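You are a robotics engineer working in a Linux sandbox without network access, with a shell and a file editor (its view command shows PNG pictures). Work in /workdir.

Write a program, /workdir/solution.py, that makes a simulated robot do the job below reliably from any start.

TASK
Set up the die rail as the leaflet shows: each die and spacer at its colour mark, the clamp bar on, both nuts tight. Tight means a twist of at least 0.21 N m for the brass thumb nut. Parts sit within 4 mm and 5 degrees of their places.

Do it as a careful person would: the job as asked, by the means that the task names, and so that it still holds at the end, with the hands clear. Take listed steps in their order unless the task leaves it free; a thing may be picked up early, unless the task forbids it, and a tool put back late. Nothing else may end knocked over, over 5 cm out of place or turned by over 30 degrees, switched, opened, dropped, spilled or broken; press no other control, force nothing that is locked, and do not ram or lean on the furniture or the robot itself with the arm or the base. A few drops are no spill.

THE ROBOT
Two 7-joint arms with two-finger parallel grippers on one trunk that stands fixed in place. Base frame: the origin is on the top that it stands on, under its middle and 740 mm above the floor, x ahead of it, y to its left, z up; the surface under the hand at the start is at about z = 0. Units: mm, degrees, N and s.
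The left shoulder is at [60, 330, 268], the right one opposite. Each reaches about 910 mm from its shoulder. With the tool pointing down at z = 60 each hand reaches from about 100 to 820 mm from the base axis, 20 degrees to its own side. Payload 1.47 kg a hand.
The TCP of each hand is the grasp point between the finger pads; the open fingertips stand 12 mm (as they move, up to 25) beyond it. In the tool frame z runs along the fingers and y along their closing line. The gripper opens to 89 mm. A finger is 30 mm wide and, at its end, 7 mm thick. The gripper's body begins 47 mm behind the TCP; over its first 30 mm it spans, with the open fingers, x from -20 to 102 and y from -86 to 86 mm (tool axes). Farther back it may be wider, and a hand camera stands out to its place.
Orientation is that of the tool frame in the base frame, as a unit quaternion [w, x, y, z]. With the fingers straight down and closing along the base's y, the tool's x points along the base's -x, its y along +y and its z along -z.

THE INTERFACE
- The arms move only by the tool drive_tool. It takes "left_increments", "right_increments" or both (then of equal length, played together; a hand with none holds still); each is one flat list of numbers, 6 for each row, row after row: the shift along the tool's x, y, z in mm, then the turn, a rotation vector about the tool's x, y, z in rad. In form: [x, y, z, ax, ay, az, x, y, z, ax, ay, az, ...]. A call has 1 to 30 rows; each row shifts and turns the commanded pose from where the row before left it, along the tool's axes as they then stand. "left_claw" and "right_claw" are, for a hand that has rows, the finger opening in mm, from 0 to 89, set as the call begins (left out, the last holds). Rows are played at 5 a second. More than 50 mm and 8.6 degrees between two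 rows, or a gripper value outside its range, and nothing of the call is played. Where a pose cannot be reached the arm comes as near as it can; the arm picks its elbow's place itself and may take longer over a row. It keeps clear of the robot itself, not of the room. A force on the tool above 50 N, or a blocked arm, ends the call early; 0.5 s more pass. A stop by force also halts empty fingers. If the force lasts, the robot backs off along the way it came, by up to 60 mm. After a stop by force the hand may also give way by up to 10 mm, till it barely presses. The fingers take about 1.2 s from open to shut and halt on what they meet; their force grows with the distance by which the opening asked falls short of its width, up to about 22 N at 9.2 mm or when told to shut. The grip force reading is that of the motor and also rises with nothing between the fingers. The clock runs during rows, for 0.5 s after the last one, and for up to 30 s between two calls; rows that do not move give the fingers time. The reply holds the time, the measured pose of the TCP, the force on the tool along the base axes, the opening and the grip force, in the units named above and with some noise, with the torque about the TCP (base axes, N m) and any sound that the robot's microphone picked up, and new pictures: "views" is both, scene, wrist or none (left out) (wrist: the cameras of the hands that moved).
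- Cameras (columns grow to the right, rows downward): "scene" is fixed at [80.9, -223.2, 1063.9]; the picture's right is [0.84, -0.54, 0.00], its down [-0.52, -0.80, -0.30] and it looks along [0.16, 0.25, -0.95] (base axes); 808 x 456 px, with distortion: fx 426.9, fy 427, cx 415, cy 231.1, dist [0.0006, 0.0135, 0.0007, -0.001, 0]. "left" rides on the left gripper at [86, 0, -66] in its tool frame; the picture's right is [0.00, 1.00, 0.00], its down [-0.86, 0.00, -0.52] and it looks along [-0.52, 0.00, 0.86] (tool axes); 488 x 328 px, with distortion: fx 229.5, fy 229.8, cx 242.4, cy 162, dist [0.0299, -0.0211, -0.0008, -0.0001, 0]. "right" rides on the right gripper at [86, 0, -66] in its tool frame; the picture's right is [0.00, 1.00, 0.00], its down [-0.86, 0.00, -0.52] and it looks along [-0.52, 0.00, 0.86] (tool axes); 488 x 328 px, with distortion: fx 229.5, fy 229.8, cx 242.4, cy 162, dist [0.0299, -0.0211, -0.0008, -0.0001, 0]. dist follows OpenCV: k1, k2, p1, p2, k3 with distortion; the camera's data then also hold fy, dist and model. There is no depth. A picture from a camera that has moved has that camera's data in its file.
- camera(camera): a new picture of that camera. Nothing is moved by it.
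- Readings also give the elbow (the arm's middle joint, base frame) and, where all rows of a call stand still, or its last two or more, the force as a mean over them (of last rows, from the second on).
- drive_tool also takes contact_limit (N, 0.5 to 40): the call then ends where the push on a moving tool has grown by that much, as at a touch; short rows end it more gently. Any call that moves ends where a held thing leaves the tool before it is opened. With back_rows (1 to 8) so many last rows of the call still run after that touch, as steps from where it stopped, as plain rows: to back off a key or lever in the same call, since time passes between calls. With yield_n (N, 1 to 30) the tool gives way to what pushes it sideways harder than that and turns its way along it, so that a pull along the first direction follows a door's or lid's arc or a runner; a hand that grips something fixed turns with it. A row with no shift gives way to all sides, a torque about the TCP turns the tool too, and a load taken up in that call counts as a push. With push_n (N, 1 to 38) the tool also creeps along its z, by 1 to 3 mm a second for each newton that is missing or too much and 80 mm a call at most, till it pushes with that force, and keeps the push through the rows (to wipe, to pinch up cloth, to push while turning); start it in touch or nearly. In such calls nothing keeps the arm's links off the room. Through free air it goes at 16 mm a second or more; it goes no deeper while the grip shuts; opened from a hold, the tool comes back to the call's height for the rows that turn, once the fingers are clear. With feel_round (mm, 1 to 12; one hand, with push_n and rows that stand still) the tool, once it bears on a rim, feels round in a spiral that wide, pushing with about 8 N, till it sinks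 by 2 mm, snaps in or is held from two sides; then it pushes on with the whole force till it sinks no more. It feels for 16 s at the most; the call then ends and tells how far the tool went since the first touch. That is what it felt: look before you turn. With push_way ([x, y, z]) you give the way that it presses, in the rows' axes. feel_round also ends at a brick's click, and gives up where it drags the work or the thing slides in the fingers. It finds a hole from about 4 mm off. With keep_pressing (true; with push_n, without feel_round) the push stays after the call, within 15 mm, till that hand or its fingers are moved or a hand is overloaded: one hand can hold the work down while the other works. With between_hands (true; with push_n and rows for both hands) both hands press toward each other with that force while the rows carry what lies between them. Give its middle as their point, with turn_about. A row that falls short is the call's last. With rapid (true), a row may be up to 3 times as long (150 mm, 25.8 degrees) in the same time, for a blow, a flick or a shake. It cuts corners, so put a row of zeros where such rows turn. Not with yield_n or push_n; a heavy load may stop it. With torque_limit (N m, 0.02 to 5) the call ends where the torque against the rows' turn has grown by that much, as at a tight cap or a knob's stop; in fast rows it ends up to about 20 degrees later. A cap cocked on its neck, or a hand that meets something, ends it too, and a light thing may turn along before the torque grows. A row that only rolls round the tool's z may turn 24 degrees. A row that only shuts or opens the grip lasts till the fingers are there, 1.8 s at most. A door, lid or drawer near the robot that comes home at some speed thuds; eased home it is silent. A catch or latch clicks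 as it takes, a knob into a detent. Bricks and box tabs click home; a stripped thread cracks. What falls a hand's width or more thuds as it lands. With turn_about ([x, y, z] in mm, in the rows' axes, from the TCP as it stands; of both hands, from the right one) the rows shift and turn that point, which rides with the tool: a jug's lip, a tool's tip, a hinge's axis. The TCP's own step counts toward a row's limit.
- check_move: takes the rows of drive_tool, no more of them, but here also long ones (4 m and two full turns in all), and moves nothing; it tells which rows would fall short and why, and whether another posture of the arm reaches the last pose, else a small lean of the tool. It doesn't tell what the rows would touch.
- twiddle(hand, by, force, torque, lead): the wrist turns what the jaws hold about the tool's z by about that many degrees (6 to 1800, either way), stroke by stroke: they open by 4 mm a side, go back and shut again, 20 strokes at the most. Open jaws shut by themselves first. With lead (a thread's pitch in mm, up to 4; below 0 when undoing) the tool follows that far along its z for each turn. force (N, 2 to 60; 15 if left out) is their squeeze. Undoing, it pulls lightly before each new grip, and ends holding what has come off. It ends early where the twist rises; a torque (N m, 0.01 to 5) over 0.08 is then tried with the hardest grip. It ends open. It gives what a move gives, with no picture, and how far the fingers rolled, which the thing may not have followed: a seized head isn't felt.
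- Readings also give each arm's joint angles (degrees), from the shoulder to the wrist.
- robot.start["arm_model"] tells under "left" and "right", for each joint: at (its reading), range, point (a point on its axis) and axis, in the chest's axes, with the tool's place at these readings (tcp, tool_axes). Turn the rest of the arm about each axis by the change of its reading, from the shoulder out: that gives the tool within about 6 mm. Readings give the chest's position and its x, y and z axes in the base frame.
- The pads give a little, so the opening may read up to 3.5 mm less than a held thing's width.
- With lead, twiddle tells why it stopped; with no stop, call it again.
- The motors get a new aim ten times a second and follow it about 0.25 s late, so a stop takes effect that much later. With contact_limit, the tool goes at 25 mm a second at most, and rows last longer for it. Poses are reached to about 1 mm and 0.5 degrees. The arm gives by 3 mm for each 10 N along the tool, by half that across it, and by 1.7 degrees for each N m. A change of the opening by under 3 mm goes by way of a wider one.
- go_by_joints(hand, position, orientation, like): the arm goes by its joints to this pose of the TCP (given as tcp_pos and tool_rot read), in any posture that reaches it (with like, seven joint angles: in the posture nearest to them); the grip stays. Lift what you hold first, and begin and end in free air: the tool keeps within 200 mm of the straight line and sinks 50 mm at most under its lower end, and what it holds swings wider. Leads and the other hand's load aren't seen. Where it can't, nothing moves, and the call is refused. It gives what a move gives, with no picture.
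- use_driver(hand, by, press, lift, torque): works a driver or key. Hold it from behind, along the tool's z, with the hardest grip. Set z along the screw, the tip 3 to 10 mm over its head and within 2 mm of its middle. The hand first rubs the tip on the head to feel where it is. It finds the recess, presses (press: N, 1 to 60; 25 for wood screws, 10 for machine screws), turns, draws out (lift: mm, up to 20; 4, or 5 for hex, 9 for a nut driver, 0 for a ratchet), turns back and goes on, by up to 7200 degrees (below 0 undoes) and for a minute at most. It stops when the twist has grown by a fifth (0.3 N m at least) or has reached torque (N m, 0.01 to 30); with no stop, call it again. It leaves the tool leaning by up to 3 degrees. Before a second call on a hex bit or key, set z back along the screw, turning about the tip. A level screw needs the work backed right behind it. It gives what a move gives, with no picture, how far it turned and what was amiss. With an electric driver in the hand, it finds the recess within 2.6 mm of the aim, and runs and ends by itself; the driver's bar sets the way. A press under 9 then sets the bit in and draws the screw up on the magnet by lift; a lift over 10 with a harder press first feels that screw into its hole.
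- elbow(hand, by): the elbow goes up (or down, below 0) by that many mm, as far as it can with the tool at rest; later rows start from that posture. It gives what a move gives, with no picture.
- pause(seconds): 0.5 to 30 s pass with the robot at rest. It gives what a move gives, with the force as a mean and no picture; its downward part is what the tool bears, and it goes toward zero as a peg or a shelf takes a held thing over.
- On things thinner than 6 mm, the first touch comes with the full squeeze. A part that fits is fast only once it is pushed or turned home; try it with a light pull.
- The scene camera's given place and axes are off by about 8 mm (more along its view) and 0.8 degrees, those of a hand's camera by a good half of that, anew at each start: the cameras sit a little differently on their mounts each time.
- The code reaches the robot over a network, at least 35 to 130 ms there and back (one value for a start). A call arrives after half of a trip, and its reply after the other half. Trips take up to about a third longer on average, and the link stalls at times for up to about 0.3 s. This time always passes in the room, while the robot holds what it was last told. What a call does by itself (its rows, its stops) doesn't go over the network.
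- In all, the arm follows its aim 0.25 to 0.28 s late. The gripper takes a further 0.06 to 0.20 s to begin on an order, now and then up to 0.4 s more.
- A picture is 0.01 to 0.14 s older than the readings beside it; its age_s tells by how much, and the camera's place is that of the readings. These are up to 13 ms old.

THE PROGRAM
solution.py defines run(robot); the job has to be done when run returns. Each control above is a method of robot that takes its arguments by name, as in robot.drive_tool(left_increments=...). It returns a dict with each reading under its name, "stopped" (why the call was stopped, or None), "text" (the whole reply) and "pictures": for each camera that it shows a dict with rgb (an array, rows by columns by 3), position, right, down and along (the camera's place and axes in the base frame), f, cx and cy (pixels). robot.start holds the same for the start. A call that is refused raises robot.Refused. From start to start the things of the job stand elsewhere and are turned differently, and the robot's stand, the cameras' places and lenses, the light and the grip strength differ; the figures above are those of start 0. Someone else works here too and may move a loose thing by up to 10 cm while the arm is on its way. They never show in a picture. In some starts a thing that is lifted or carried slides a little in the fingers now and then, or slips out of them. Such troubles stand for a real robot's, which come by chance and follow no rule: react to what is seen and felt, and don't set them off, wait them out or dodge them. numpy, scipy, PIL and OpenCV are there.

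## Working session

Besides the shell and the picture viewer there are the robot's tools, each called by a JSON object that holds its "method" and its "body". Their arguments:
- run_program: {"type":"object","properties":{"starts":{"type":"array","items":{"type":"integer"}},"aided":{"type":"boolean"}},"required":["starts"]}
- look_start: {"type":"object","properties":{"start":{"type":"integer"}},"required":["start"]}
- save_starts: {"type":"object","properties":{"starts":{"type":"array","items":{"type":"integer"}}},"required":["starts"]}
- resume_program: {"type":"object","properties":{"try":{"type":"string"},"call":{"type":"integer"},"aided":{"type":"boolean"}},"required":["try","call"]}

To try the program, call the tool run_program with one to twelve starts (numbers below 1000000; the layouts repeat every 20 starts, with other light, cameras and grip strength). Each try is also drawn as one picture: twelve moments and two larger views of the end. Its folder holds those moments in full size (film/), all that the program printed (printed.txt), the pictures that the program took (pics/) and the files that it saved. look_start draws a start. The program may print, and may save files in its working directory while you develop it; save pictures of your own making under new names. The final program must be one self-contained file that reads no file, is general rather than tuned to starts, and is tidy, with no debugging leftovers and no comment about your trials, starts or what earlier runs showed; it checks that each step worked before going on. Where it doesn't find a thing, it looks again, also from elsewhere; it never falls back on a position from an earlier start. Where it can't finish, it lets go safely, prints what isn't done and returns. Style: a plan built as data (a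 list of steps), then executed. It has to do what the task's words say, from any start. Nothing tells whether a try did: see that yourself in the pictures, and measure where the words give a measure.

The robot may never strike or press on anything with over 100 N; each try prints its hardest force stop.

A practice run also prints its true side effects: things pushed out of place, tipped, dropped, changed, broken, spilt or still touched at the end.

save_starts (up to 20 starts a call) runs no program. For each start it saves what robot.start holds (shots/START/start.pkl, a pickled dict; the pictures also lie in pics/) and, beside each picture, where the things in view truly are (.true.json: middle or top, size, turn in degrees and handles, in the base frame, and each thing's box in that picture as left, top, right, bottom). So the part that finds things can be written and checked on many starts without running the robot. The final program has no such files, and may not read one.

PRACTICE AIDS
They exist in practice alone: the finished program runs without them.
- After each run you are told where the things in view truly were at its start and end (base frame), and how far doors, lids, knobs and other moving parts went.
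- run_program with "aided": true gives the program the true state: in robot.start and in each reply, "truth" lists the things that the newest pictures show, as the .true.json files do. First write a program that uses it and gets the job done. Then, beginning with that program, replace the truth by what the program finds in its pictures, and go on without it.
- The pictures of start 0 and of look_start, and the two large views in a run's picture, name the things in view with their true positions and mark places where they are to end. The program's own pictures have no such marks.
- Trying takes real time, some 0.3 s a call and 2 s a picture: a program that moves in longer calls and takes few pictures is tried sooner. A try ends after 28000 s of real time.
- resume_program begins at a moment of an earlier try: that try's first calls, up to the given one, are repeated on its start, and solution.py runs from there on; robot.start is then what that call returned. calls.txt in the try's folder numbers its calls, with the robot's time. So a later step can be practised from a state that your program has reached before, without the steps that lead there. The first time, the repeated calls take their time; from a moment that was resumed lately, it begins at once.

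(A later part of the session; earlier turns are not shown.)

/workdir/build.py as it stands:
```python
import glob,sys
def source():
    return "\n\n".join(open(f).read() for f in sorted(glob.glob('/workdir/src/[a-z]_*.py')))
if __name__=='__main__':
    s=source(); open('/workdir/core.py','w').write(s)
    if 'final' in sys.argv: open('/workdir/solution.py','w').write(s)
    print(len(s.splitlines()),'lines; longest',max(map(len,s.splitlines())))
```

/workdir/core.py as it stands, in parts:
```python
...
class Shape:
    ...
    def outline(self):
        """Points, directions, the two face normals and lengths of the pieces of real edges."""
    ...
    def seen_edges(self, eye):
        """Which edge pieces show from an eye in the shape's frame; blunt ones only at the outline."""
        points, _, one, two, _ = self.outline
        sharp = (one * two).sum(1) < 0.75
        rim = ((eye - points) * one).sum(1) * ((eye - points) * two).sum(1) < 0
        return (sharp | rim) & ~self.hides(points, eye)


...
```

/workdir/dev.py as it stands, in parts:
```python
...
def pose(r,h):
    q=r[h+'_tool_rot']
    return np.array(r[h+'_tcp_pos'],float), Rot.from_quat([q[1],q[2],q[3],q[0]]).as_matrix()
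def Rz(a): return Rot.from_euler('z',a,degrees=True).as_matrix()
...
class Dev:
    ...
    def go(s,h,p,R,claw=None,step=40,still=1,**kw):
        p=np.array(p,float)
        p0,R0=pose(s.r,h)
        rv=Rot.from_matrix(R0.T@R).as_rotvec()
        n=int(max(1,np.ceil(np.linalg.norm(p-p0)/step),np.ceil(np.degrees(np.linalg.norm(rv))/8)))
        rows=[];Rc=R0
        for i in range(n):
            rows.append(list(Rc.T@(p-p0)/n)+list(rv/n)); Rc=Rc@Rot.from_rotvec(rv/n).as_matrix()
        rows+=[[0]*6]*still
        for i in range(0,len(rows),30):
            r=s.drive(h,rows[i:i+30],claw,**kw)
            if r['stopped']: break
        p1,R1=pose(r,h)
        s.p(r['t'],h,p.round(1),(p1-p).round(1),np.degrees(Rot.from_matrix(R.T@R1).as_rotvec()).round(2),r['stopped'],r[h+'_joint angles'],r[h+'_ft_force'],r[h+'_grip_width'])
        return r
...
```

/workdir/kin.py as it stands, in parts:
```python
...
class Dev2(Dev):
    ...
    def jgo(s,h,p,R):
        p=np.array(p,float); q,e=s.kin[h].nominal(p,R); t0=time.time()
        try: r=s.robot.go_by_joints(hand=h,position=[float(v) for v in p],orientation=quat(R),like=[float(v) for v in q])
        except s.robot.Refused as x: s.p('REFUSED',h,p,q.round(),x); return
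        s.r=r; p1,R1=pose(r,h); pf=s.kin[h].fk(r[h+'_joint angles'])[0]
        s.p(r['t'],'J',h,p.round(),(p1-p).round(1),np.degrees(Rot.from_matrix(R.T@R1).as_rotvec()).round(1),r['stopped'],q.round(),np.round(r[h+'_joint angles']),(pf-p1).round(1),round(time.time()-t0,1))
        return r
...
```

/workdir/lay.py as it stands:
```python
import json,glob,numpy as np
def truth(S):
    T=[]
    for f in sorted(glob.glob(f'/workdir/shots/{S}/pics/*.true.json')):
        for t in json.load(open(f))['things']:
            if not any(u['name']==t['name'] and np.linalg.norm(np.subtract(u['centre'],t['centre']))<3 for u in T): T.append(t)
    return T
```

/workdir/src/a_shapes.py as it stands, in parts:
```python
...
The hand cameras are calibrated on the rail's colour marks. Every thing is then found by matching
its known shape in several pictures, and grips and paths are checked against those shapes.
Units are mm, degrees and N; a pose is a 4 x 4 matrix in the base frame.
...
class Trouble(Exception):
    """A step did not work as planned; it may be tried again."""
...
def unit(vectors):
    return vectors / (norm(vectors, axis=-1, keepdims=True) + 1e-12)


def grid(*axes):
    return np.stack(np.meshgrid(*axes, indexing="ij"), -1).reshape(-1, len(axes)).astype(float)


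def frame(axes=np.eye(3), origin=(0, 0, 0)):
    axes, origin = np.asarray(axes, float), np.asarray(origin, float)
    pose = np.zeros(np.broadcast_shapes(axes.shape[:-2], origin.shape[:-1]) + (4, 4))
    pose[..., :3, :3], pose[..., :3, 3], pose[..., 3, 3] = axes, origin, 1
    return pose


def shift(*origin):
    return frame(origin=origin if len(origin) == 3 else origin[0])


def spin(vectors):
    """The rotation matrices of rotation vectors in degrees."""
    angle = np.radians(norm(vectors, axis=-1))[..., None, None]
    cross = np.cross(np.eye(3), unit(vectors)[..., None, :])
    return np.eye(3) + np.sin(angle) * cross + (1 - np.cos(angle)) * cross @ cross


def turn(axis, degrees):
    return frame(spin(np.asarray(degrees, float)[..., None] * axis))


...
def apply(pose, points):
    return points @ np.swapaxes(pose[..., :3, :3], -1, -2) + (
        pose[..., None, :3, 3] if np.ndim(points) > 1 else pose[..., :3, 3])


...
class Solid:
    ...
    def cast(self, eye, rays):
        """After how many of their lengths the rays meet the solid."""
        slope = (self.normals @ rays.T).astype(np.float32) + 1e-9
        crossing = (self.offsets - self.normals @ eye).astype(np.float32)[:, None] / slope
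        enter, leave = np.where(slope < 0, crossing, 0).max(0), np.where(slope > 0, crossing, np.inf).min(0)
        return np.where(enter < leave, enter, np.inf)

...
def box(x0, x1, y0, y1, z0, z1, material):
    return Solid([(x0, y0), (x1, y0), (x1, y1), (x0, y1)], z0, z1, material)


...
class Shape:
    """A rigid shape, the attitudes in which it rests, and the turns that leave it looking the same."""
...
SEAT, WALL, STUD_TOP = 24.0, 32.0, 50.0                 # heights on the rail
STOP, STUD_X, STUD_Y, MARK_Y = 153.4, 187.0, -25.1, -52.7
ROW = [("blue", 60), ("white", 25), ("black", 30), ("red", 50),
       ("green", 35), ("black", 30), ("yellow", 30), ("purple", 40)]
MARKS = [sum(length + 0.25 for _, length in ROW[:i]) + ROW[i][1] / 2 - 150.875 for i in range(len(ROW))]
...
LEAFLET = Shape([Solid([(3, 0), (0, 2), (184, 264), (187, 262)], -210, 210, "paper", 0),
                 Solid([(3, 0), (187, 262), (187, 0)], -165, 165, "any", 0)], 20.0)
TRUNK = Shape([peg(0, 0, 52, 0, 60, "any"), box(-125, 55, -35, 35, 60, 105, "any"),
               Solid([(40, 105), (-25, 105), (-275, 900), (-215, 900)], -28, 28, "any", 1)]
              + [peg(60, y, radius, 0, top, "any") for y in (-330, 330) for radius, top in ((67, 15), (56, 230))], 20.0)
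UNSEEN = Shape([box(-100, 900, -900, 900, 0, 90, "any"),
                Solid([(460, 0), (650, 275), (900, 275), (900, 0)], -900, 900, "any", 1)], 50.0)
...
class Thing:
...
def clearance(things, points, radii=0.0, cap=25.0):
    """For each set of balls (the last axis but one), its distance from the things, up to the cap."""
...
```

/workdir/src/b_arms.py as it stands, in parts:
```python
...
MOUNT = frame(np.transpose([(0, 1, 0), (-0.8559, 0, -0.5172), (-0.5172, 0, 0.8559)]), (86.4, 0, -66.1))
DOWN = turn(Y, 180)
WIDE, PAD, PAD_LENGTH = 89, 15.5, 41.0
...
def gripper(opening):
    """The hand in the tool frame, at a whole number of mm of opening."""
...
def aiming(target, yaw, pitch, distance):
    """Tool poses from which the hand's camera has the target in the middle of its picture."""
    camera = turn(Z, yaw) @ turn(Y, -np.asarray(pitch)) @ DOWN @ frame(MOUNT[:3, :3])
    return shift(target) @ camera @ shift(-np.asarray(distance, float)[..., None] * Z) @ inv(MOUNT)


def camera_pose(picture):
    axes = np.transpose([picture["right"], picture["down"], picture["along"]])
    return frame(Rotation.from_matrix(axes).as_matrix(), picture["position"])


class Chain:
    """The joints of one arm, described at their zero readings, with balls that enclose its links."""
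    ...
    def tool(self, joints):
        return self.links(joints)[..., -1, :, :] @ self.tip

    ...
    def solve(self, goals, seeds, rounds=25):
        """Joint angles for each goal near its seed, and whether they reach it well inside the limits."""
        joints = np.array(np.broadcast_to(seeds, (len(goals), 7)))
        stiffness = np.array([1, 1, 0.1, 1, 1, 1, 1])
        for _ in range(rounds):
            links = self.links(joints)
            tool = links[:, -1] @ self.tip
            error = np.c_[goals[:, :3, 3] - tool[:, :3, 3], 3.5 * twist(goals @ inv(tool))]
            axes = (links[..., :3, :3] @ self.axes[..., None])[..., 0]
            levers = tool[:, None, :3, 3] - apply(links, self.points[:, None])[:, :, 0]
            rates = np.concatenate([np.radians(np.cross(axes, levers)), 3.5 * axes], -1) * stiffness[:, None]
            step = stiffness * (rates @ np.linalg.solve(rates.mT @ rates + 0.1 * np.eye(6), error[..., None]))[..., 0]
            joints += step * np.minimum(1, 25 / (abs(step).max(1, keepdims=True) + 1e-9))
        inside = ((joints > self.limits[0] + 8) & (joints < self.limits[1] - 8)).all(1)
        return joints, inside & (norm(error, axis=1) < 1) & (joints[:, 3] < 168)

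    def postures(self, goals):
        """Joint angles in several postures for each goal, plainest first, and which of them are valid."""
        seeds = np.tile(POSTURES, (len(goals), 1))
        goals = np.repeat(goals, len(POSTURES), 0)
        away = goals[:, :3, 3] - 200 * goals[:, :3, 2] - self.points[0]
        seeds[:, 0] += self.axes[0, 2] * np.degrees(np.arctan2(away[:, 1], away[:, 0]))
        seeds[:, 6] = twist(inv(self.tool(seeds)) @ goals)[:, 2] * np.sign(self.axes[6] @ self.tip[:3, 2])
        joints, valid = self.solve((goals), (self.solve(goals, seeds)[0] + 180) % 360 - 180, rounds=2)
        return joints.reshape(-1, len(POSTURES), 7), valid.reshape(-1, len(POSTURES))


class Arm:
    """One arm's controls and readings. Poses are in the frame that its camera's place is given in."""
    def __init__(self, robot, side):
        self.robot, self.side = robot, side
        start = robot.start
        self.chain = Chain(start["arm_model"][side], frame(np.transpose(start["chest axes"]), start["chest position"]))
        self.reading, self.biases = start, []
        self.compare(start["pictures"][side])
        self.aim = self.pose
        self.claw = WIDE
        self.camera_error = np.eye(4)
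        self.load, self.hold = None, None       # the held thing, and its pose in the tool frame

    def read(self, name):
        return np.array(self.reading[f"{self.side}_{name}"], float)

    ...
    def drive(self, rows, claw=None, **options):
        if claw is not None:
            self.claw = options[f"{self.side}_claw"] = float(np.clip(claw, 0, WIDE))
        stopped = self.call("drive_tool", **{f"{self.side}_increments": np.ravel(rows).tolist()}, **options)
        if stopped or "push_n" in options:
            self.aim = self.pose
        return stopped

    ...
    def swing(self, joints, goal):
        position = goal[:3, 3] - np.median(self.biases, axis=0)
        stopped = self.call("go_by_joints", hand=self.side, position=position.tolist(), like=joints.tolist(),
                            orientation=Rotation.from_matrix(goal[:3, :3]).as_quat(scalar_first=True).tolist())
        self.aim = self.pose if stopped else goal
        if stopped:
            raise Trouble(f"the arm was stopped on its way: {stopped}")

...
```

```bash
cd /workdir && python3 - <<'E'
s=open('src/a_shapes.py').read()
s=s.replace("return np.where(enter < leave, enter, np.inf)","return np.where((enter > 0) & (enter < leave), enter, np.inf)")
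open('src/a_shapes.py','w').write(s)
s=open('src/b_arms.py').read()
s=s.replace("return joints, inside & (norm(error, axis=1) < 1) & (joints[:, 3] < 168)","return joints, inside & (norm(error, axis=1) < 1)")
s=s.replace("self.solve((goals), ","self.solve(goals, ")
s=s.replace("""        self.claw = WIDE
""","""        self.claw = WIDE
        outward = np.sign(self.chain.points[0, 1])
        self.rest_pose = shift(230, 600 * outward, 320) @ turn(Z, -130 * outward) @ DOWN
        self.rest_joints = self.chain.postures(self.rest_pose[None])[0][0, 0]
""")
open('src/b_arms.py','w').write(s)
E
cat > src/c_motion.py <<'E'
# ---------------------------------------------------------------- motion

class Mover:
    """Moves the arms clear of the things, the table, the robot and each other."""

    def __init__(self, robot):
        self.arms = [Arm(robot, "left"), Arm(robot, "right")]
        self.unseen = Thing("what has not been seen yet", UNSEEN, np.eye(4))
        self.things = [Thing("trunk", TRUNK, np.eye(4)), self.unseen]

    def other(self, arm):
        return self.arms[arm is self.arms[0]]

    def known(self, *without):
        held = [arm.load for arm in self.arms]
        return [thing for thing in self.things if thing.pose is not None and thing not in held + list(without)]

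    def hand_room(self, poses, cloud, *without):
        """The clearance of points that ride with the tool, at each of its poses."""
        points = apply(poses, cloud)
        return np.minimum(clearance(self.known(*without), points), points[..., 2].min(-1))

    def arm_room(self, arm, joints, cloud, as_is=False):
        """The clearance of the links, and of the hand from the robot. An idle arm counts as parked."""
        other, radii = self.other(arm), arm.chain.radii
        beside = other.joints if as_is or other.load else other.rest_joints
        hand = other.chain.tool(beside)
        things = [Thing("hand", gripper(round(max(other.opening, 12))), hand)]
        things += [replace(other.load, pose=hand @ other.hold)] if other.load else []
        balls, points = arm.chain.balls(joints), apply(arm.chain.tool(joints), cloud[::5])
        theirs = other.chain.balls(beside)

        def apart(one, one_radii, two, two_radii):
            gaps = norm(one[..., None, :] - two[..., None, :, :], axis=-1)
            return (gaps - np.reshape(one_radii, (-1, 1)) - two_radii).min((-1, -2))

        return np.min([clearance(self.known() + things, balls[..., 2:, :], radii[2:]), clearance(things, points),
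                       (balls[..., 2] - radii).min(-1), apart(balls, radii, theirs, radii),
                       apart(points, 0, theirs, radii), apart(points, 0, balls[..., :9, :], radii[:9] - 10),
                       apart(balls[..., 10:, :], radii[10:], balls[..., :3, :], radii[:3] - 10)], axis=0)

    def reach(self, arm, goals, cloud):
        """The best joint angles for each goal, and their cost, which is infinite where there are none."""
        joints, valid = arm.chain.postures(goals)
        if valid.any():
            valid[valid] = self.arm_room(arm, joints[valid], cloud) > 8
        strain = (abs(joints[..., 2]) / 40 + np.maximum(0, abs(joints[..., 6]) - 140) / 20
                  + np.maximum(0, joints[..., 3] - 160) / 8 + np.maximum(0, 40 - joints[..., 3]) / 10)
        cost = np.where(valid, strain + abs(joints - arm.joints).max(-1) / 300, np.inf)
        best = np.arange(len(goals)), cost.argmin(1)
        return joints[best], cost[best]

    def sweep_is_clear(self, arm, start, end, cloud):
        path = np.linspace(start, end, 3 + int(abs(end - start).max() / 3))
        tools = arm.chain.tool(path)
        places = tools[:, :3, 3]
        if (norm(np.cross(places - places[0], unit(places[-1] - places[0])), axis=1).max() > 150
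                or places[:, 2].min() < places[[0, -1], 2].min() - 35):
            return False
        rooms = (self.hand_room(tools, cloud), 18), (self.arm_room(arm, path, cloud, as_is=True), 8)
        return all(room.min() >= min(wanted, room[0] - 2, room[-1] - 2) for room, wanted in rooms)

    def travel(self, arm, goal, joints):
        """Go to a pose in free air, straight in the joints or by way of higher poses."""
        if not self.other(arm).load and joints is not arm.rest_joints:
            self.park(self.other(arm))
        cloud = arm.cloud()
        stops = [arm.joints, joints]
        seeds = np.array([arm.joints, joints, (arm.joints + joints) / 2, arm.rest_joints])
        for offset in ((0, 0, 70), (-40, 0, 160), (90, 0, 60)):
            vias, valid = arm.chain.solve(shift(offset) @ arm.chain.tool(seeds), seeds)
            stops += list(vias[valid])
        is_clear = lru_cache(None)(lambda a, b: self.sweep_is_clear(arm, stops[a], stops[b], cloud))
        routes = [list(itertools.pairwise((0, *vias, 1)))
                  for count in range(4) for vias in itertools.permutations(range(2, len(stops)), count)]
        routes.sort(key=lambda route: sum(40 + norm(stops[a] - stops[b]) for a, b in route))
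        for route in routes:
            if all(is_clear(a, b) for a, b in route):
                for _, stop in route:
                    arm.swing(stops[stop], goal if stop == 1 else arm.chain.tool(stops[stop]))
                return
        raise Trouble(f"no clear way for the {arm.side} arm")

    def go_to_one(self, arm, goals, costs):
        """Go to the cheapest of these poses that is free and in reach."""
        cloud = arm.cloud()
        order = [i for i in np.argsort(costs) if np.isfinite(costs[i])]
        for first in range(0, len(order), 16):
            batch = np.array(order[first:first + 16])
            batch = batch[self.hand_room(goals[batch], cloud) > 14]
            if not len(batch):
                continue
            joints, strain = self.reach(arm, goals[batch], cloud)
            for i in np.argsort(costs[batch] + strain)[:min(3, np.isfinite(strain).sum())]:
                try:
                    return self.travel(arm, goals[batch[i]], joints[i])
                except Trouble:
                    continue
        raise Trouble(f"the {arm.side} arm cannot get there")

    def park(self, arm):
        if abs(arm.joints - arm.rest_joints).max() > 10:
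            self.travel(arm, arm.rest_pose, arm.rest_joints)
E
cat > src/d_views.py <<'E'
# ---------------------------------------------------------------- pictures

class View:
    """A picture of a hand's camera, free of distortion, with what the robot itself hides in it."""

    def __init__(self, arm, other):
        picture = arm.picture()
        self.arm, self.given = arm, camera_pose(picture)
        self.lens = np.array([[picture["f"], 0, picture["cx"]], [0, picture["fy"], picture["cy"]], [0, 0, 1]])
        self.size = picture["rgb"].shape[1::-1]
        maps = cv2.initUndistortRectifyMap(self.lens, np.array(picture["dist"]), None, self.lens, self.size, cv2.CV_32F)
        self.rgb = cv2.remap(np.asarray(picture["rgb"], np.uint8), *maps, cv2.INTER_CUBIC, None, cv2.BORDER_REPLICATE)
        self.hands = [Thing("hand", gripper(round(max(each.opening, 12))), pose)
                      for each, pose in ((arm, self.given @ inv(MOUNT)), (other, other.pose))]
        self.balls = np.vstack([np.c_[each.chain.balls(each.joints), each.chain.radii] for each in (arm, other)])

    @property
    def pose(self):
        return self.given @ self.arm.camera_error

    @property
    def eye(self):
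        return self.pose[:3, 3]

    def project(self, points, error=None):
        """The pixels and depths of points."""
        seen = apply(inv(self.pose if error is None else self.given @ error), points) @ self.lens.T
        return seen[..., :2] / np.maximum(seen[..., 2:], 1), seen[..., 2]

    def rays(self, pixels):
        return np.c_[pixels, np.ones(len(pixels))] @ (self.pose[:3, :3] @ inv(self.lens)).T

    def on_level(self, pixels, height):
        rays = self.rays(pixels)
        return self.eye + rays * ((height - self.eye[2]) / np.minimum(rays[:, 2:], -1e-3))

    def frames(self, points, border=0):
        pixels, depth = self.project(points)
        return (depth > 20) & (pixels > border).all(-1) & (pixels < np.subtract(self.size, border)).all(-1)

    def blobs(self, colour):
        """The middles of the patches of a strong colour, in pixels."""
        hue, saturation, value = cv2.split(cv2.cvtColor(self.rgb, cv2.COLOR_RGB2HSV))
        middle, spread = {"blue": (222, 20), "red": (358, 15), "yellow": (48, 13), "purple": (285, 24)}[colour]
        mask = (abs((2.0 * hue - middle + 180) % 360 - 180) < spread) & (saturation > 85) & (value > 45)
        outlines = cv2.findContours(mask.astype(np.uint8), cv2.RETR_EXTERNAL, cv2.CHAIN_APPROX_SIMPLE)[0]
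        moments = [cv2.moments(cv2.convexHull(outline)) for outline in outlines]
        return np.array([(m["m10"] / m["m00"], m["m01"] / m["m00"]) for m in moments if m["m00"] > 25]).reshape(-1, 2)


STRONG_MARKS = {colour: np.array([x, MARK_Y, SEAT]) for (colour, _), x in zip(ROW, MARKS)
                if colour in ("blue", "red", "yellow", "purple")}


def find_rail(views):
    """The rail's pose from its row of colour marks, or None."""
    spots = [{colour: view.on_level(view.blobs(colour), SEAT) for colour in STRONG_MARKS} for view in views]
    best, most = None, 2.0
    for seen, (one, two) in itertools.product(spots, itertools.combinations(STRONG_MARKS, 2)):
        for start, end in itertools.product(seen[one], seen[two]):
            if abs(norm(end - start) / norm(STRONG_MARKS[two] - STRONG_MARKS[one]) - 1) > 0.08:
                continue
            pose = (shift((start + end) / 2) @ turn(Z, np.degrees(np.arctan2(*(end - start)[1::-1])))
                    @ shift(-(STRONG_MARKS[one] + STRONG_MARKS[two]) / 2))
            hits = np.array([[norm(each[colour] - apply(pose, mark), axis=1).min(initial=99)
                              for colour, mark in STRONG_MARKS.items()] for each in spots])
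            support = np.exp(-(hits / 22) ** 2).sum()
            if support > most and (hits < 10).all(1).any():
                best, most = pose, support
    return best
E
cat > rec.py <<'E'
"""Development only: a recording stand-in for the robot."""
import pickle,time,numpy as np
class Rec:
    def __init__(s,robot):
        s.robot=robot; s.start=robot.start; s.Refused=robot.Refused; s.n=0
        s.log=open('log.txt','w'); s.f=open('rec.pkl','wb'); pickle.dump(('start',{},robot.start),s.f); s.t0=time.time()
        s.truth=[]; s.note(robot.start); s.last=time.time()
    def note(s,r):
        for t in r.get('truth') or []:
            s.truth=[u for u in s.truth if not(u['name']==t['name'] and (np.linalg.norm(np.subtract(u['centre'],t['centre']))<15 or t['name'] not in('gap spacer','brass thumb nut','die block')))]+[t]
    def p(s,*a): print(*a,file=s.log,flush=True)
    def __getattr__(s,name):
        def call(**kw):
            t=time.time(); think=t-s.last
            h=kw.get('hand') or ('left' if 'left_increments' in kw else 'right')
            short={k:(np.round(np.reshape(v,(-1,6)).sum(0)*[1,1,1,57.3,57.3,57.3],1).tolist() if 'increments' in k else np.round(v,1).tolist() if k in('position',) else v) for k,v in kw.items() if k not in('hand','orientation','like')}
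            short=' '.join('%s=%s'%(k.replace('_increments',''),v) for k,v in short.items())
            try: r=getattr(s.robot,name)(**kw)
            except s.Refused as e:
                s.p('   REFUSED',name,h,short,e,np.round(kw.get('like',0))); pickle.dump((name,kw,str(e)),s.f); s.last=time.time(); raise
            s.n+=1; pickle.dump((name,kw,r),s.f); s.f.flush(); s.note(r); s.last=time.time()
            if 't' in r:
                extra=r['text'].split('\n')[0][:300] if name=='twiddle' or 'push_n' in kw else ''
                dj=np.round(abs(np.subtract(r[h+'_joint angles'],kw['like'])).max()) if 'like' in kw else ''
                s.p('  %d t%.0f [%.1f+%.1f] %s %s %s -> %s F%s w%s g%s %s %s %s'%(s.n,r['t'],think,s.last-t,name[:5],h[0],short,r[h+'_tcp_pos'],r[h+'_ft_force'],r[h+'_grip_width'],r[h+'_grip_force'],dj,r['stopped'] or '',extra))
            return r
        return call
def load(path):
    out=[]
    with open(path,'rb') as f:
        while True:
            try: out.append(pickle.load(f))
            except EOFError: return out
E
cat > collect.py <<'E'
import sys,pickle; sys.path.insert(0,'/workdir')
from core import *
import rec
def run(robot):
    r=rec.Rec(robot); m=Mover(r); views=[]; tags=[]
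    def snap(arm,tag):
        views.append(View(arm,m.other(arm))); tags.append(tag)
    def look(arm,target,yaw,pitch,dist,tag,wy=1/30):
        o=grid(np.arange(-180,180,15),[0,-12,12,-24],[0,50])
        goals=aiming(np.array(target,float),yaw+o[:,0],pitch+o[:,1],dist+o[:,2])
        try: m.go_to_one(arm,goals,abs(o[:,0])*wy+abs(o[:,1])/12+o[:,2]/40)
        except Trouble as e: r.p('TROUBLE',tag,e); return
        snap(arm,tag)
    for arm,s in zip(m.arms,(1,-1)):
        for x,y,yaw,pitch in ((380,520,-90,-25),(200,360,-120,-22),(470,200,-90,-28),(220,60,-90,-25))[::s]:
            look(arm,(x,s*y,0),s*yaw,pitch,420,'survey')
    rail=find_rail(views); r.p('rail',rail)
    T={}
    for t in r.truth:
        c=np.array(t['centre'])
        if t['name']=='leaflet': m.things.append(Thing('leaf',LEAFLET,shift(c[0],c[1],0)@turn(Z,t['yaw'])@shift(0,-96,0)))
    m.unseen.pose=None; m.things.append(Thing('slab',Shape([box(-100,900,-900,900,0,68,'any')],50.),np.eye(4)))
    for arm,s in zip(m.arms[::-1],(-1,1)):
        for x,yaw,pitch,d in ((-70*s,-90*s,-5,200),(-40*s,180,-10,230),(-20*s,0,-15,230)):
            look(arm,apply(rail,np.array([x,-35,24.])),yaw,pitch,d,'rail')
        parts=sorted([t for t in r.truth if ('die' in t['name'] and 'block' not in t['name'] or 'spacer' in t['name'] or 'nut' in t['name'] or 'clamp' in t['name']) and (t['centre'][1]-rail[1,3])*s>0],key=lambda t:t['centre'][0])
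        for t in parts:
            c=np.array(t['centre']); base=arm.chain.points[0]
            az=np.degrees(np.arctan2(c[1]-base[1],c[0]-base[0]))
            for dy in (-110,110):
                look(arm,c,az+dy,-3,190,t,1/40)
        for v in views: v.hands=[(round(2*h.shape.solids[0].corners[:,1].__abs__().min()),h.pose) if isinstance(h,Thing) else h for h in v.hands]
    out=[dict(vars(v),arm=v.arm.side,tag=t) for v,t in zip(views,tags)]
    pickle.dump(dict(views=out,truth=r.truth,rail=rail),open('set.pkl','wb'))
    print(len(views),'views',time.time()-r.t0)
import time
E
cat > fake.py <<'E'
"""Development only: a kinematic stand-in for the robot, to test planning without the simulator."""
import pickle,numpy as np
from core import *
import lay
class Fake:
    class Refused(Exception): pass
    def __init__(s,S):
        s.start=pickle.load(open(f'/workdir/shots/{S}/start.pkl','rb')); s.start['truth']=lay.truth(S); s.r=dict(s.start)
        s.ch={h:Chain(s.start['arm_model'][h],shift(s.start['chest position'])) for h in('left','right')}
    def put(s,h,q):
        T=s.ch[h].tool(q); s.r=dict(s.r); s.r[h+'_joint angles']=list(q); s.r[h+'_tcp_pos']=T[:3,3].round(1).tolist(); s.r[h+'_tool_rot']=Rotation.from_matrix(T[:3,:3]).as_quat(scalar_first=True)
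        C=T@MOUNT; s.r['pictures']={h:dict(s.start['pictures'][h],position=C[:3,3],right=C[:3,0],down=C[:3,1],along=C[:3,2])}
        return s.r
    def go_by_joints(s,hand,position,orientation,like): return s.put(hand,np.array(like))
    def drive_tool(s,**kw):
        h='left' if 'left_increments' in kw else 'right'; q=np.array(s.r[h+'_joint angles']); T=s.ch[h].tool(q)
        for row in np.reshape(kw[h+'_increments'],(-1,6)): T=T@frame(spin(np.degrees(row[3:])),row[:3])
        if h+'_claw' in kw: s.r[h+'_grip_width']=kw[h+'_claw']
        return s.put(h,s.ch[h].solve(T[None],q)[0][0])
E
python3 build.py; mkdir -p tmp; cd tmp; python3 - <<'E'
import sys; sys.path.insert(0,'/workdir')
import collect,fake,numpy as np
collect.find_rail=lambda v: collect.shift(300,0,0)@collect.turn(collect.Z,-90)
collect.run(fake.Fake(14))
E
grep -v drive log.txt | cut -c1-90
```

```text
682 lines; longest 120
36 views 10.918623685836792
  1 t0 [0.4+0.0] go_by r position=[230.4, -599.4, 320.2] -> [230.0, -600.0, 320.0] F[-0.5,
  2 t0 [0.1+0.0] go_by l position=[381.1, 514.0, 321.3] -> [380.0, 514.6, 321.2] F[-0.8, 0
  4 t0 [0.2+0.0] go_by l position=[206.3, 369.6, 321.1] -> [205.7, 369.9, 321.0] F[-0.8, 0
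  6 t0 [0.2+0.0] go_by l position=[470.0, 177.8, 320.5] -> [470.0, 177.8, 320.5] F[-0.8, 0
  8 t0 [0.2+0.0] go_by l position=[218.6, 54.8, 321.2] -> [218.6, 54.8, 321.2] F[-0.8, 0.0
  10 t0 [0.2+0.0] go_by l position=[376.2, 322.9, 387.5] -> [376.2, 322.8, 387.5] F[-0.8, 
  11 t0 [0.0+0.0] go_by l position=[230.0, 600.0, 320.0] -> [230.0, 600.0, 320.0] F[-0.8, 
  12 t0 [0.1+0.0] go_by r position=[376.5, -322.3, 387.7] -> [376.2, -322.9, 387.5] F[-0.5
  13 t0 [0.0+0.0] go_by r position=[219.0, -54.2, 321.4] -> [218.6, -54.8, 321.2] F[-0.5, 
  15 t0 [0.2+0.0] go_by r position=[470.2, -177.5, 320.6] -> [470.0, -177.8, 320.5] F[-0.5
  17 t0 [0.3+0.0] go_by r position=[205.7, -369.9, 321.1] -> [205.7, -369.9, 321.0] F[-0.5
  19 t0 [0.3+0.0] go_by r position=[380.0, -514.6, 321.2] -> [380.0, -514.6, 321.2] F[-0.5
rail [[ 2.23154828e-14  1.00000000e+00  0.00000000e+00  3.00000000e+02]
 [-1.00000000e+00  2.23154828e-14  0.00000000e+00  0.00000000e+00]
 [ 0.00000000e+00  0.00000000e+00  1.00000000e+00  0.00000000e+00]
 [ 0.00000000e+00  0.00000000e+00  0.00000000e+00  1.00000000e+00]]
  21 t0 [0.3+0.0] go_by r position=[265.0, -77.8, 130.2] -> [265.0, -77.8, 130.2] F[-0.5, 
  23 t0 [0.3+0.0] go_by r position=[274.4, -40.0, 158.4] -> [274.4, -40.0, 158.4] F[-0.5, 
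  25 t0 [0.3+0.0] go_by r position=[267.4, -20.0, 158.7] -> [267.4, -20.0, 158.7] F[-0.5, 
  27 t0 [0.4+0.0] go_by r position=[34.7, -97.6, 293.0] -> [34.7, -97.6, 293.0] F[-0.5, -0
  28 t0 [0.0+0.0] go_by r position=[32.9, -195.2, 119.5] -> [32.9, -195.2, 119.5] F[-0.5, 
  30 t0 [0.3+0.0] go_by r position=[55.5, -192.6, 119.5] -> [55.5, -192.5, 119.5] F[-0.5, 
  32 t0 [0.3+0.0] go_by r position=[360.6, -191.2, 117.0] -> [360.6, -191.2, 117.0] F[-0.5
  34 t0 [0.3+0.0] go_by r position=[365.7, -202.9, 117.0] -> [365.7, -202.9, 117.0] F[-0.5
  36 t0 [0.2+0.0] go_by r position=[425.4, -82.4, 108.0] -> [425.4, -82.4, 108.0] F[-0.5, 
  38 t0 [0.3+0.0] go_by r position=[432.5, -93.1, 108.0] -> [432.5, -93.1, 108.0] F[-0.5, 
  40 t0 [0.2+0.0] go_by r position=[430.5, -332.7, 123.0] -> [430.5, -332.7, 123.0] F[-0.5
  42 t0 [0.3+0.0] go_by r position=[430.2, -345.5, 123.0] -> [430.2, -345.4, 123.0] F[-0.5
  44 t0 [0.3+0.0] go_by r position=[506.7, -310.5, 200.3] -> [506.7, -310.5, 200.3] F[-0.5
  45 t0 [0.0+0.0] go_by r position=[575.8, -264.2, 123.0] -> [575.8, -264.2, 123.0] F[-0.5
  47 t0 [0.3+0.0] go_by r position=[537.2, -270.8, 282.8] -> [537.2, -270.8, 282.8] F[-0.5
  48 t0 [0.0+0.0] go_by r position=[579.0, -277.1, 123.0] -> [579.0, -277.1, 123.0] F[-0.5
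  50 t0 [0.2+0.0] go_by r position=[230.0, -600.0, 320.0] -> [230.0, -600.0, 320.0] F[-0.5
  51 t0 [0.1+0.0] go_by l position=[265.0, 77.8, 130.2] -> [265.0, 77.8, 130.2] F[-0.8, 0.
  53 t0 [0.3+0.0] go_by l position=[274.4, 40.0, 158.4] -> [274.4, 40.0, 158.4] F[-0.8, 0.
  55 t0 [0.3+0.0] go_by l position=[267.4, 20.0, 158.7] -> [267.4, 20.0, 158.7] F[-0.8, 0.
  57 t0 [0.3+0.0] go_by l position=[224.6, 451.5, 119.5] -> [224.6, 451.5, 119.5] F[-0.8, 
  59 t0 [0.2+0.0] go_by l position=[249.4, 407.6, 119.5] -> [249.4, 407.5, 119.5] F[-0.8, 
  61 t0 [0.3+0.0] go_by l position=[298.6, 287.8, 116.0] -> [298.6, 287.8, 116.0] F[-0.8, 
  63 t0 [0.3+0.0] go_by l position=[296.0, 275.3, 116.0] -> [296.0, 275.3, 116.0] F[-0.8, 
  65 t0 [0.2+0.0] go_by l position=[355.7, 412.8, 121.0] -> [355.7, 412.8, 121.0] F[-0.8, 
  67 t0 [0.2+0.0] go_by l position=[358.9, 400.4, 121.0] -> [358.8, 400.4, 121.0] F[-0.8, 
  69 t0 [0.3+0.0] go_by l position=[356.5, 471.8, 123.0] -> [356.5, 471.8, 123.0] F[-0.8, 
  71 t0 [0.3+0.0] go_by l position=[361.8, 460.2, 123.0] -> [361.8, 460.1, 123.0] F[-0.8, 
  73 t0 [0.3+0.0] go_by l position=[369.1, 47.1, 133.0] -> [369.1, 47.1, 133.0] F[-0.8, 0.
  75 t0 [0.3+0.0] go_by l position=[360.3, 37.8, 133.0] -> [360.3, 37.8, 133.0] F[-0.8, 0.
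  77 t0 [0.2+0.0] go_by l position=[438.8, 41.6, 114.0] -> [438.8, 41.6, 114.0] F[-0.8, 0.
  79 t0 [0.3+0.0] go_by l position=[430.9, 31.6, 114.0] -> [430.9, 31.5, 114.0] F[-0.8, 0.
```

```bash
cd /workdir && cat > solution.py <<'E'
import sys; sys.path.insert(0,'/workdir')
from collect import run
E
```

```text
(no output)
```

{"method": "run_program", "body": {"starts": [14,4], "aided": true}}

```text
start 14: the program ran to its end; ended at 175 s after 82 calls; force stops 0; side effects: none; picture: runs/006_start14/film.png
truly, at the start (base frame, mm): green-marked die middle [229.0, 425.0, 26.0], turned 149.0 degrees; gap spacer middle [295.0, 282.0, 19.0], turned 23.0 degrees; purple-marked die middle [355.0, 406.0, 24.0], turned -106.0 degrees; white-marked die middle [357.0, 465.0, 26.0], turned 19.0 degrees; yellow-marked die middle [47.0, -218.0, 26.0], turned -154.0 degrees; blue-marked die middle [428.0, -339.0, 26.0], turned 141.0 degrees; gap spacer middle [361.0, -198.0, 20.0], turned -123.0 degrees; red-marked die middle [576.0, -271.0, 26.0], turned 69.0 degrees; clamp bar middle [363.0, 44.0, 36.0], turned -88.0 degrees; brass thumb nut middle [433.0, 38.0, 17.0], turned 61.0 degrees; brass thumb nut middle [427.0, -89.0, 11.0], turned -36.0 degrees; die block middle [335.0, 344.0, 10.0], turned -90.0 degrees; leaflet middle [579.0, 40.0, 133.0], turned -90.0 degrees; bar rest middle [392.0, 45.0, 8.0], turned -88.0 degrees; die block middle [335.0, -265.0, 10.0], turned -90.0 degrees
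truly, at the end (base frame, mm): green-marked die middle [229.0, 425.0, 26.0], turned 149.0 degrees; gap spacer middle [295.0, 282.0, 19.0], turned 23.0 degrees; purple-marked die middle [355.0, 406.0, 24.0], turned -106.0 degrees; white-marked die middle [357.0, 465.0, 26.0], turned 19.0 degrees; yellow-marked die middle [47.0, -218.0, 26.0], turned -154.0 degrees; blue-marked die middle [428.0, -339.0, 26.0], turned 141.0 degrees; gap spacer middle [361.0, -198.0, 20.0], turned -123.0 degrees; clamp bar middle [363.0, 44.0, 36.0], turned -88.0 degrees; brass thumb nut middle [433.0, 38.0, 17.0], turned 61.0 degrees; brass thumb nut middle [427.0, -89.0, 11.0], turned -36.0 degrees; bar rest middle [392.0, 45.0, 8.0], turned -88.0 degrees; leaflet middle [579.0, 40.0, 133.0], turned -90.0 degrees; die block middle [335.0, -265.0, 10.0], turned -90.0 degrees; die block middle [335.0, 344.0, 10.0], turned -90.0 degrees
36 views 203.59250140190125

start 4: the program ran to its end; ended at 168 s after 79 calls; force stops 0; side effects: none; picture: runs/006_start4/film.png
truly, at the start (base frame, mm): green-marked die middle [153.0, 168.0, 26.0], turned 138.0 degrees; gap spacer middle [331.0, 302.0, 20.0], turned -115.0 degrees; purple-marked die middle [374.0, 126.0, 25.0], turned 4.0 degrees; white-marked die middle [545.0, 251.0, 13.0], turned -3.0 degrees; yellow-marked die middle [163.0, -260.0, 26.0], turned -35.0 degrees; blue-marked die middle [258.0, -345.0, 26.0], turned 0.0 degrees; gap spacer middle [469.0, -330.0, 19.0], turned -157.0 degrees; red-marked die middle [520.0, -347.0, 18.0], turned 172.0 degrees; clamp bar middle [410.0, -110.0, 36.0], turned -90.0 degrees; brass thumb nut middle [497.0, 13.0, 11.0], turned 89.0 degrees; brass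 thumb nut middle [487.0, -165.0, 17.0], turned 150.0 degrees; die block middle [386.0, 184.0, 10.0], turned -86.0 degrees; bar rest middle [439.0, -110.0, 8.0], turned -90.0 degrees; leaflet middle [633.0, -107.0, 133.0], turned -91.0 degrees; die block middle [380.0, -432.0, 10.0], turned -93.0 degrees
truly, at the end (base frame, mm): green-marked die middle [153.0, 168.0, 26.0], turned 138.0 degrees; gap spacer middle [331.0, 302.0, 20.0], turned -115.0 degrees; purple-marked die middle [374.0, 126.0, 25.0], turned 4.0 degrees; white-marked die middle [545.0, 251.0, 13.0], turned -3.0 degrees; yellow-marked die middle [163.0, -260.0, 26.0], turned -35.0 degrees; blue-marked die middle [258.0, -345.0, 26.0], turned 0.0 degrees; gap spacer middle [469.0, -330.0, 19.0], turned -157.0 degrees; red-marked die middle [520.0, -347.0, 18.0], turned 172.0 degrees; clamp bar middle [410.0, -110.0, 36.0], turned -90.0 degrees; brass thumb nut middle [497.0, 13.0, 11.0], turned 89.0 degrees; brass thumb nut middle [487.0, -165.0, 17.0], turned 150.0 degrees; die block middle [386.0, 184.0, 10.0], turned -86.0 degrees; leaflet middle [633.0, -107.0, 133.0], turned -91.0 degrees; die block middle [380.0, -432.0, 10.0], turned -93.0 degrees; bar rest middle [439.0, -110.0, 8.0], turned -90.0 degrees
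36 views 197.43040013313293
```

```bash
cd /workdir; ls runs; grep -v ' drive ' runs/*_start14/log.txt | cut -c1-150 | head -70
```

```text
002_start1
003_start0
004_start0
005_start17
006_start14
006_start4
  1 t4 [0.8+3.9] go_by r position=[230.4, -599.4, 320.2] -> [230.5, -599.4, 320.1] F[-0.1, 0.0, -0.4] w88.8 g0.2 1.0  
  2 t9 [0.2+4.3] go_by l position=[381.1, 514.0, 321.3] -> [380.9, 514.0, 321.3] F[-0.1, -0.6, 0.6] w88.8 g0.0 1.0  
  4 t12 [0.6+2.2] go_by l position=[206.7, 369.2, 321.0] -> [206.8, 369.6, 320.5] F[0.7, -0.8, -0.2] w88.8 g0.0 0.0  
  6 t16 [0.3+3.1] go_by l position=[471.1, 177.2, 320.4] -> [471.1, 178.1, 320.0] F[1.2, 0.4, 0.0] w88.8 g0.1 3.0  
  8 t20 [0.3+2.0] go_by l position=[219.7, 54.2, 321.2] -> [220.8, 54.3, 321.0] F[-0.3, 0.1, 0.1] w88.8 g0.0 3.0  
  10 t24 [0.4+2.4] go_by l position=[377.8, 322.7, 387.4] -> [377.5, 323.1, 387.3] F[-0.3, 0.7, -0.3] w88.8 g0.0 1.0  
  11 t27 [0.0+2.1] go_by l position=[231.1, 599.4, 320.0] -> [231.1, 599.5, 319.5] F[-0.2, 0.5, 0.4] w88.8 g0.1 1.0  
  12 t29 [0.2+2.6] go_by r position=[376.4, -322.0, 387.5] -> [376.5, -321.5, 387.9] F[0.8, 0.1, -0.7] w88.8 g0.1 1.0  
  13 t32 [0.0+2.2] go_by r position=[219.0, -54.2, 321.4] -> [218.5, -54.2, 321.1] F[0.2, 0.8, -0.3] w88.8 g0.1 4.0  
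  15 t35 [0.3+2.2] go_by r position=[470.2, -177.4, 320.7] -> [469.5, -176.9, 320.2] F[-0.1, -0.7, 0.3] w88.8 g0.0 14.0  
  17 t39 [0.3+2.4] go_by r position=[206.0, -369.5, 321.2] -> [205.6, -369.9, 320.5] F[0.7, -0.1, 1.4] w88.8 g0.0 0.0  
  19 t42 [0.3+1.8] go_by r position=[380.3, -514.3, 321.4] -> [381.0, -514.8, 321.7] F[-0.5, -0.8, -0.1] w88.8 g0.1 0.0  
rail [[ 1.71796656e-02  9.99852419e-01  0.00000000e+00  2.77124107e+02]
 [-9.99852419e-01  1.71796656e-02  0.00000000e+00  3.39563170e+01]
 [ 0.00000000e+00  0.00000000e+00  1.00000000e+00  0.00000000e+00]
 [ 0.00000000e+00  0.00000000e+00  0.00000000e+00  1.00000000e+00]]
  21 t46 [0.5+2.5] go_by r position=[245.7, -43.9, 130.3] -> [245.0, -43.8, 130.2] F[0.4, 0.0, -0.7] w88.8 g0.2 3.0  
  23 t49 [0.3+1.6] go_by r position=[252.4, -6.4, 158.6] -> [252.2, -6.2, 158.7] F[0.3, 0.3, 0.1] w88.8 g0.1 0.0  
  25 t55 [0.3+3.3] go_by r position=[245.2, 13.7, 158.8] -> [245.4, 13.1, 158.3] F[0.0, 0.3, -0.2] w88.8 g0.0 3.0  
   REFUSED go_by_joints right position=[-6.8, -194.9, 279.6] it found no way there; nothing moved [ 33. -90.  33. 146.  28. 121. -73.]
  27 t58 [0.3+1.5] go_by r position=[48.0, -70.8, 261.1] -> [47.7, -70.9, 261.2] F[-0.1, 0.1, 0.3] w88.8 g0.1 2.0  
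  28 t60 [0.0+1.2] go_by r position=[-4.7, -189.7, 157.8] -> [-3.8, -189.6, 157.4] F[-0.2, -0.7, -0.8] w88.8 g0.0 2.0  
   REFUSED go_by_joints right position=[55.8, -192.3, 119.6] it found no way there; nothing moved [  26. -105.   56.  172.   52.  116.  -41.]
  30 t63 [0.2+1.7] go_by r position=[91.5, -178.6, 157.8] -> [91.3, -178.8, 157.7] F[0.2, -0.4, -0.3] w88.8 g0.1 0.0  
  32 t67 [0.3+2.6] go_by r position=[360.9, -191.0, 117.1] -> [360.9, -191.4, 116.8] F[0.4, 0.4, -0.6] w88.8 g0.1 1.0  
  34 t72 [0.3+3.4] go_by r position=[366.0, -202.7, 117.1] -> [366.5, -202.9, 116.7] F[0.8, 0.1, -0.5] w88.8 g0.2 3.0  
  36 t76 [0.3+2.8] go_by r position=[425.7, -82.1, 108.1] -> [426.1, -82.0, 107.9] F[-1.1, -1.1, 0.3] w88.8 g0.0 1.0  
  38 t81 [0.4+3.2] go_by r position=[432.7, -92.8, 108.1] -> [432.8, -92.9, 108.0] F[-0.3, -0.5, -0.1] w88.8 g0.0 5.0  
  40 t86 [0.2+2.3] go_by r position=[430.7, -332.4, 123.1] -> [430.1, -332.5, 123.2] F[0.4, 1.0, -0.1] w88.8 g0.1 4.0  
  42 t91 [0.3+2.3] go_by r position=[430.4, -345.2, 123.1] -> [430.7, -345.2, 122.8] F[0.3, 0.3, -0.3] w88.8 g0.1 1.0  
  44 t94 [0.2+1.6] go_by r position=[507.3, -309.5, 200.1] -> [507.1, -309.7, 200.7] F[-0.2, 0.2, 0.7] w88.8 g0.0 2.0  
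  45 t96 [0.0+2.4] go_by r position=[576.0, -264.0, 123.1] -> [576.4, -263.8, 123.0] F[-0.3, 0.0, -0.7] w88.8 g0.0 1.0  
  47 t100 [0.3+1.6] go_by r position=[537.9, -270.4, 282.9] -> [538.1, -270.5, 283.1] F[-0.1, -0.7, 0.9] w88.8 g0.1 4.0  
  48 t102 [0.0+2.4] go_by r position=[579.3, -276.9, 123.1] -> [579.2, -276.6, 122.8] F[0.1, -0.1, -0.3] w88.8 g0.2 3.0  
  50 t106 [0.2+2.3] go_by r position=[230.2, -599.8, 320.1] -> [229.6, -599.6, 320.0] F[-0.4, -1.0, 1.0] w88.8 g0.1 1.0  
  51 t110 [0.1+4.0] go_by l position=[242.0, 110.6, 130.2] -> [241.9, 110.4, 129.8] F[-0.8, -0.4, 0.2] w88.8 g0.1 3.0  
  53 t113 [0.2+1.9] go_by l position=[251.9, 72.8, 158.4] -> [251.8, 72.7, 158.5] F[-0.1, -0.1, -0.2] w88.8 g0.1 2.0  
  55 t119 [0.2+4.6] go_by l position=[245.2, 52.8, 158.7] -> [245.3, 53.2, 158.7] F[1.7, 0.7, 1.4] w88.8 g0.1 1.0  
  57 t124 [0.2+3.1] go_by l position=[225.7, 450.9, 119.5] -> [225.3, 451.0, 119.5] F[-0.4, 0.2, -0.1] w88.8 g0.0 0.0  
  59 t128 [0.2+1.9] go_by l position=[250.4, 407.0, 119.5] -> [250.9, 407.2, 119.6] F[-0.8, 0.4, -0.6] w88.8 g0.0 0.0  
  61 t132 [0.2+2.3] go_by l position=[299.6, 287.2, 116.0] -> [299.4, 286.8, 116.5] F[0.2, -0.7, 0.5] w88.8 g0.0 1.0  
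  63 t137 [0.2+3.4] go_by l position=[297.0, 274.7, 116.0] -> [297.1, 274.5, 115.7] F[-0.5, 0.1, 1.4] w88.8 g0.0 1.0  
  65 t142 [0.2+3.4] go_by l position=[356.7, 412.1, 121.1] -> [356.7, 412.3, 121.3] F[-0.4, 0.4, -0.1] w88.8 g0.1 2.0  
  67 t146 [0.2+3.7] go_by l position=[359.9, 399.8, 121.0] -> [360.4, 399.6, 120.8] F[0.2, -0.4, 0.3] w88.8 g0.1 1.0  
  69 t151 [0.2+3.3] go_by l position=[357.5, 471.2, 123.1] -> [358.1, 470.8, 123.2] F[-0.2, -0.7, -0.3] w88.8 g0.0 0.0  
  71 t156 [0.2+4.3] go_by l position=[362.9, 459.5, 123.0] -> [362.6, 459.8, 122.8] F[0.0, -0.7, 0.8] w88.8 g0.0 0.0  
  73 t160 [0.2+3.8] go_by l position=[370.2, 46.5, 133.1] -> [370.2, 45.8, 133.6] F[-0.8, -0.5, 0.5] w88.8 g0.0 9.0  
  75 t165 [0.2+3.7] go_by l position=[361.4, 37.2, 133.1] -> [361.1, 37.1, 132.9] F[-0.6, 0.2, 0.3] w88.8 g0.0 7.0  
  77 t169 [0.2+3.4] go_by l position=[439.8, 41.0, 114.1] -> [440.2, 41.3, 114.0] F[0.5, -0.4, 0.2] w88.8 g0.1 1.0  
  79 t174 [0.2+3.7] go_by l position=[432.0, 30.9, 114.1] -> [431.6, 31.0, 113.8] F[-0.3, -0.3, 0.5] w88.8 g0.0 5.0  
```

```bash
cd /workdir && cat > ds.py <<'E'
"""Development only: load a recorded set of views."""
import pickle,types,glob,numpy as np,cv2
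import core
from core import *
np.set_printoptions(precision=2,suppress=True,linewidth=160)
def load(path):
    d=pickle.load(open(path,'rb'))
    arms={s:types.SimpleNamespace(side=s,camera_error=np.eye(4)) for s in('left','right')}
    arms={s:type('A',(),dict(side=s,camera_error=np.eye(4)))() for s in('left','right')}
    views=[]
    for v in d['views']:
        o=View.__new__(View); o.__dict__.update(v); o.arm=arms[v['arm']]
        o.hands=[Thing('hand',gripper(w),p) for w,p in v['hands']]; views.append(o)
    return views,d['truth'],arms
def path(S): return sorted(glob.glob(f'/workdir/runs/*_start{S}/set.pkl'))[-1]
def sheet(out,ims,cols,scale=1.0):
    ims=[cv2.resize(np.ascontiguousarray(i[::-1,::-1,::-1]),None,fx=scale,fy=scale,interpolation=cv2.INTER_AREA if scale<1 else cv2.INTER_CUBIC) for i in ims]
    while len(ims)%cols: ims.append(np.zeros_like(ims[0]))
    cv2.imwrite(out,np.vstack([np.hstack(ims[i:i+cols]) for i in range(0,len(ims),cols)]))
def overlay(view,things,k=3,crop=None,at=None):
    im=cv2.resize(view.rgb,None,fx=k,fy=k,interpolation=cv2.INTER_CUBIC); im=(255*(im/255.)**.8).astype(np.uint8)
    for t in things:
        if t.pose is None: continue
        vis=t.shape.seen_edges(apply(inv(t.pose),view.eye)); p,z=view.project(apply(t.pose,t.shape.outline[0][vis]))
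        for u in p[(z>10)&(abs(p).max(1)<2000)]: cv2.circle(im,tuple(((u+.5)*k-.5).round().astype(int).tolist()),1 if k>1 else 0,(255,60,255),-1)
    if crop:
        c=np.clip(view.project(at)[0],crop/2,np.array(view.size)-crop/2); a=((c-crop/2)*k).astype(int); im=im[a[1]:a[1]+crop*k,a[0]:a[0]+crop*k]
    return im
E
python3 - <<'E'
import sys; sys.path.insert(0,'/workdir')
from ds import *
v,t,a=load(path(4))
sheet('/workdir/view/a.png',[x.rgb for x in v[:12]],3,1.0)
E
```

```text
(no output)
```

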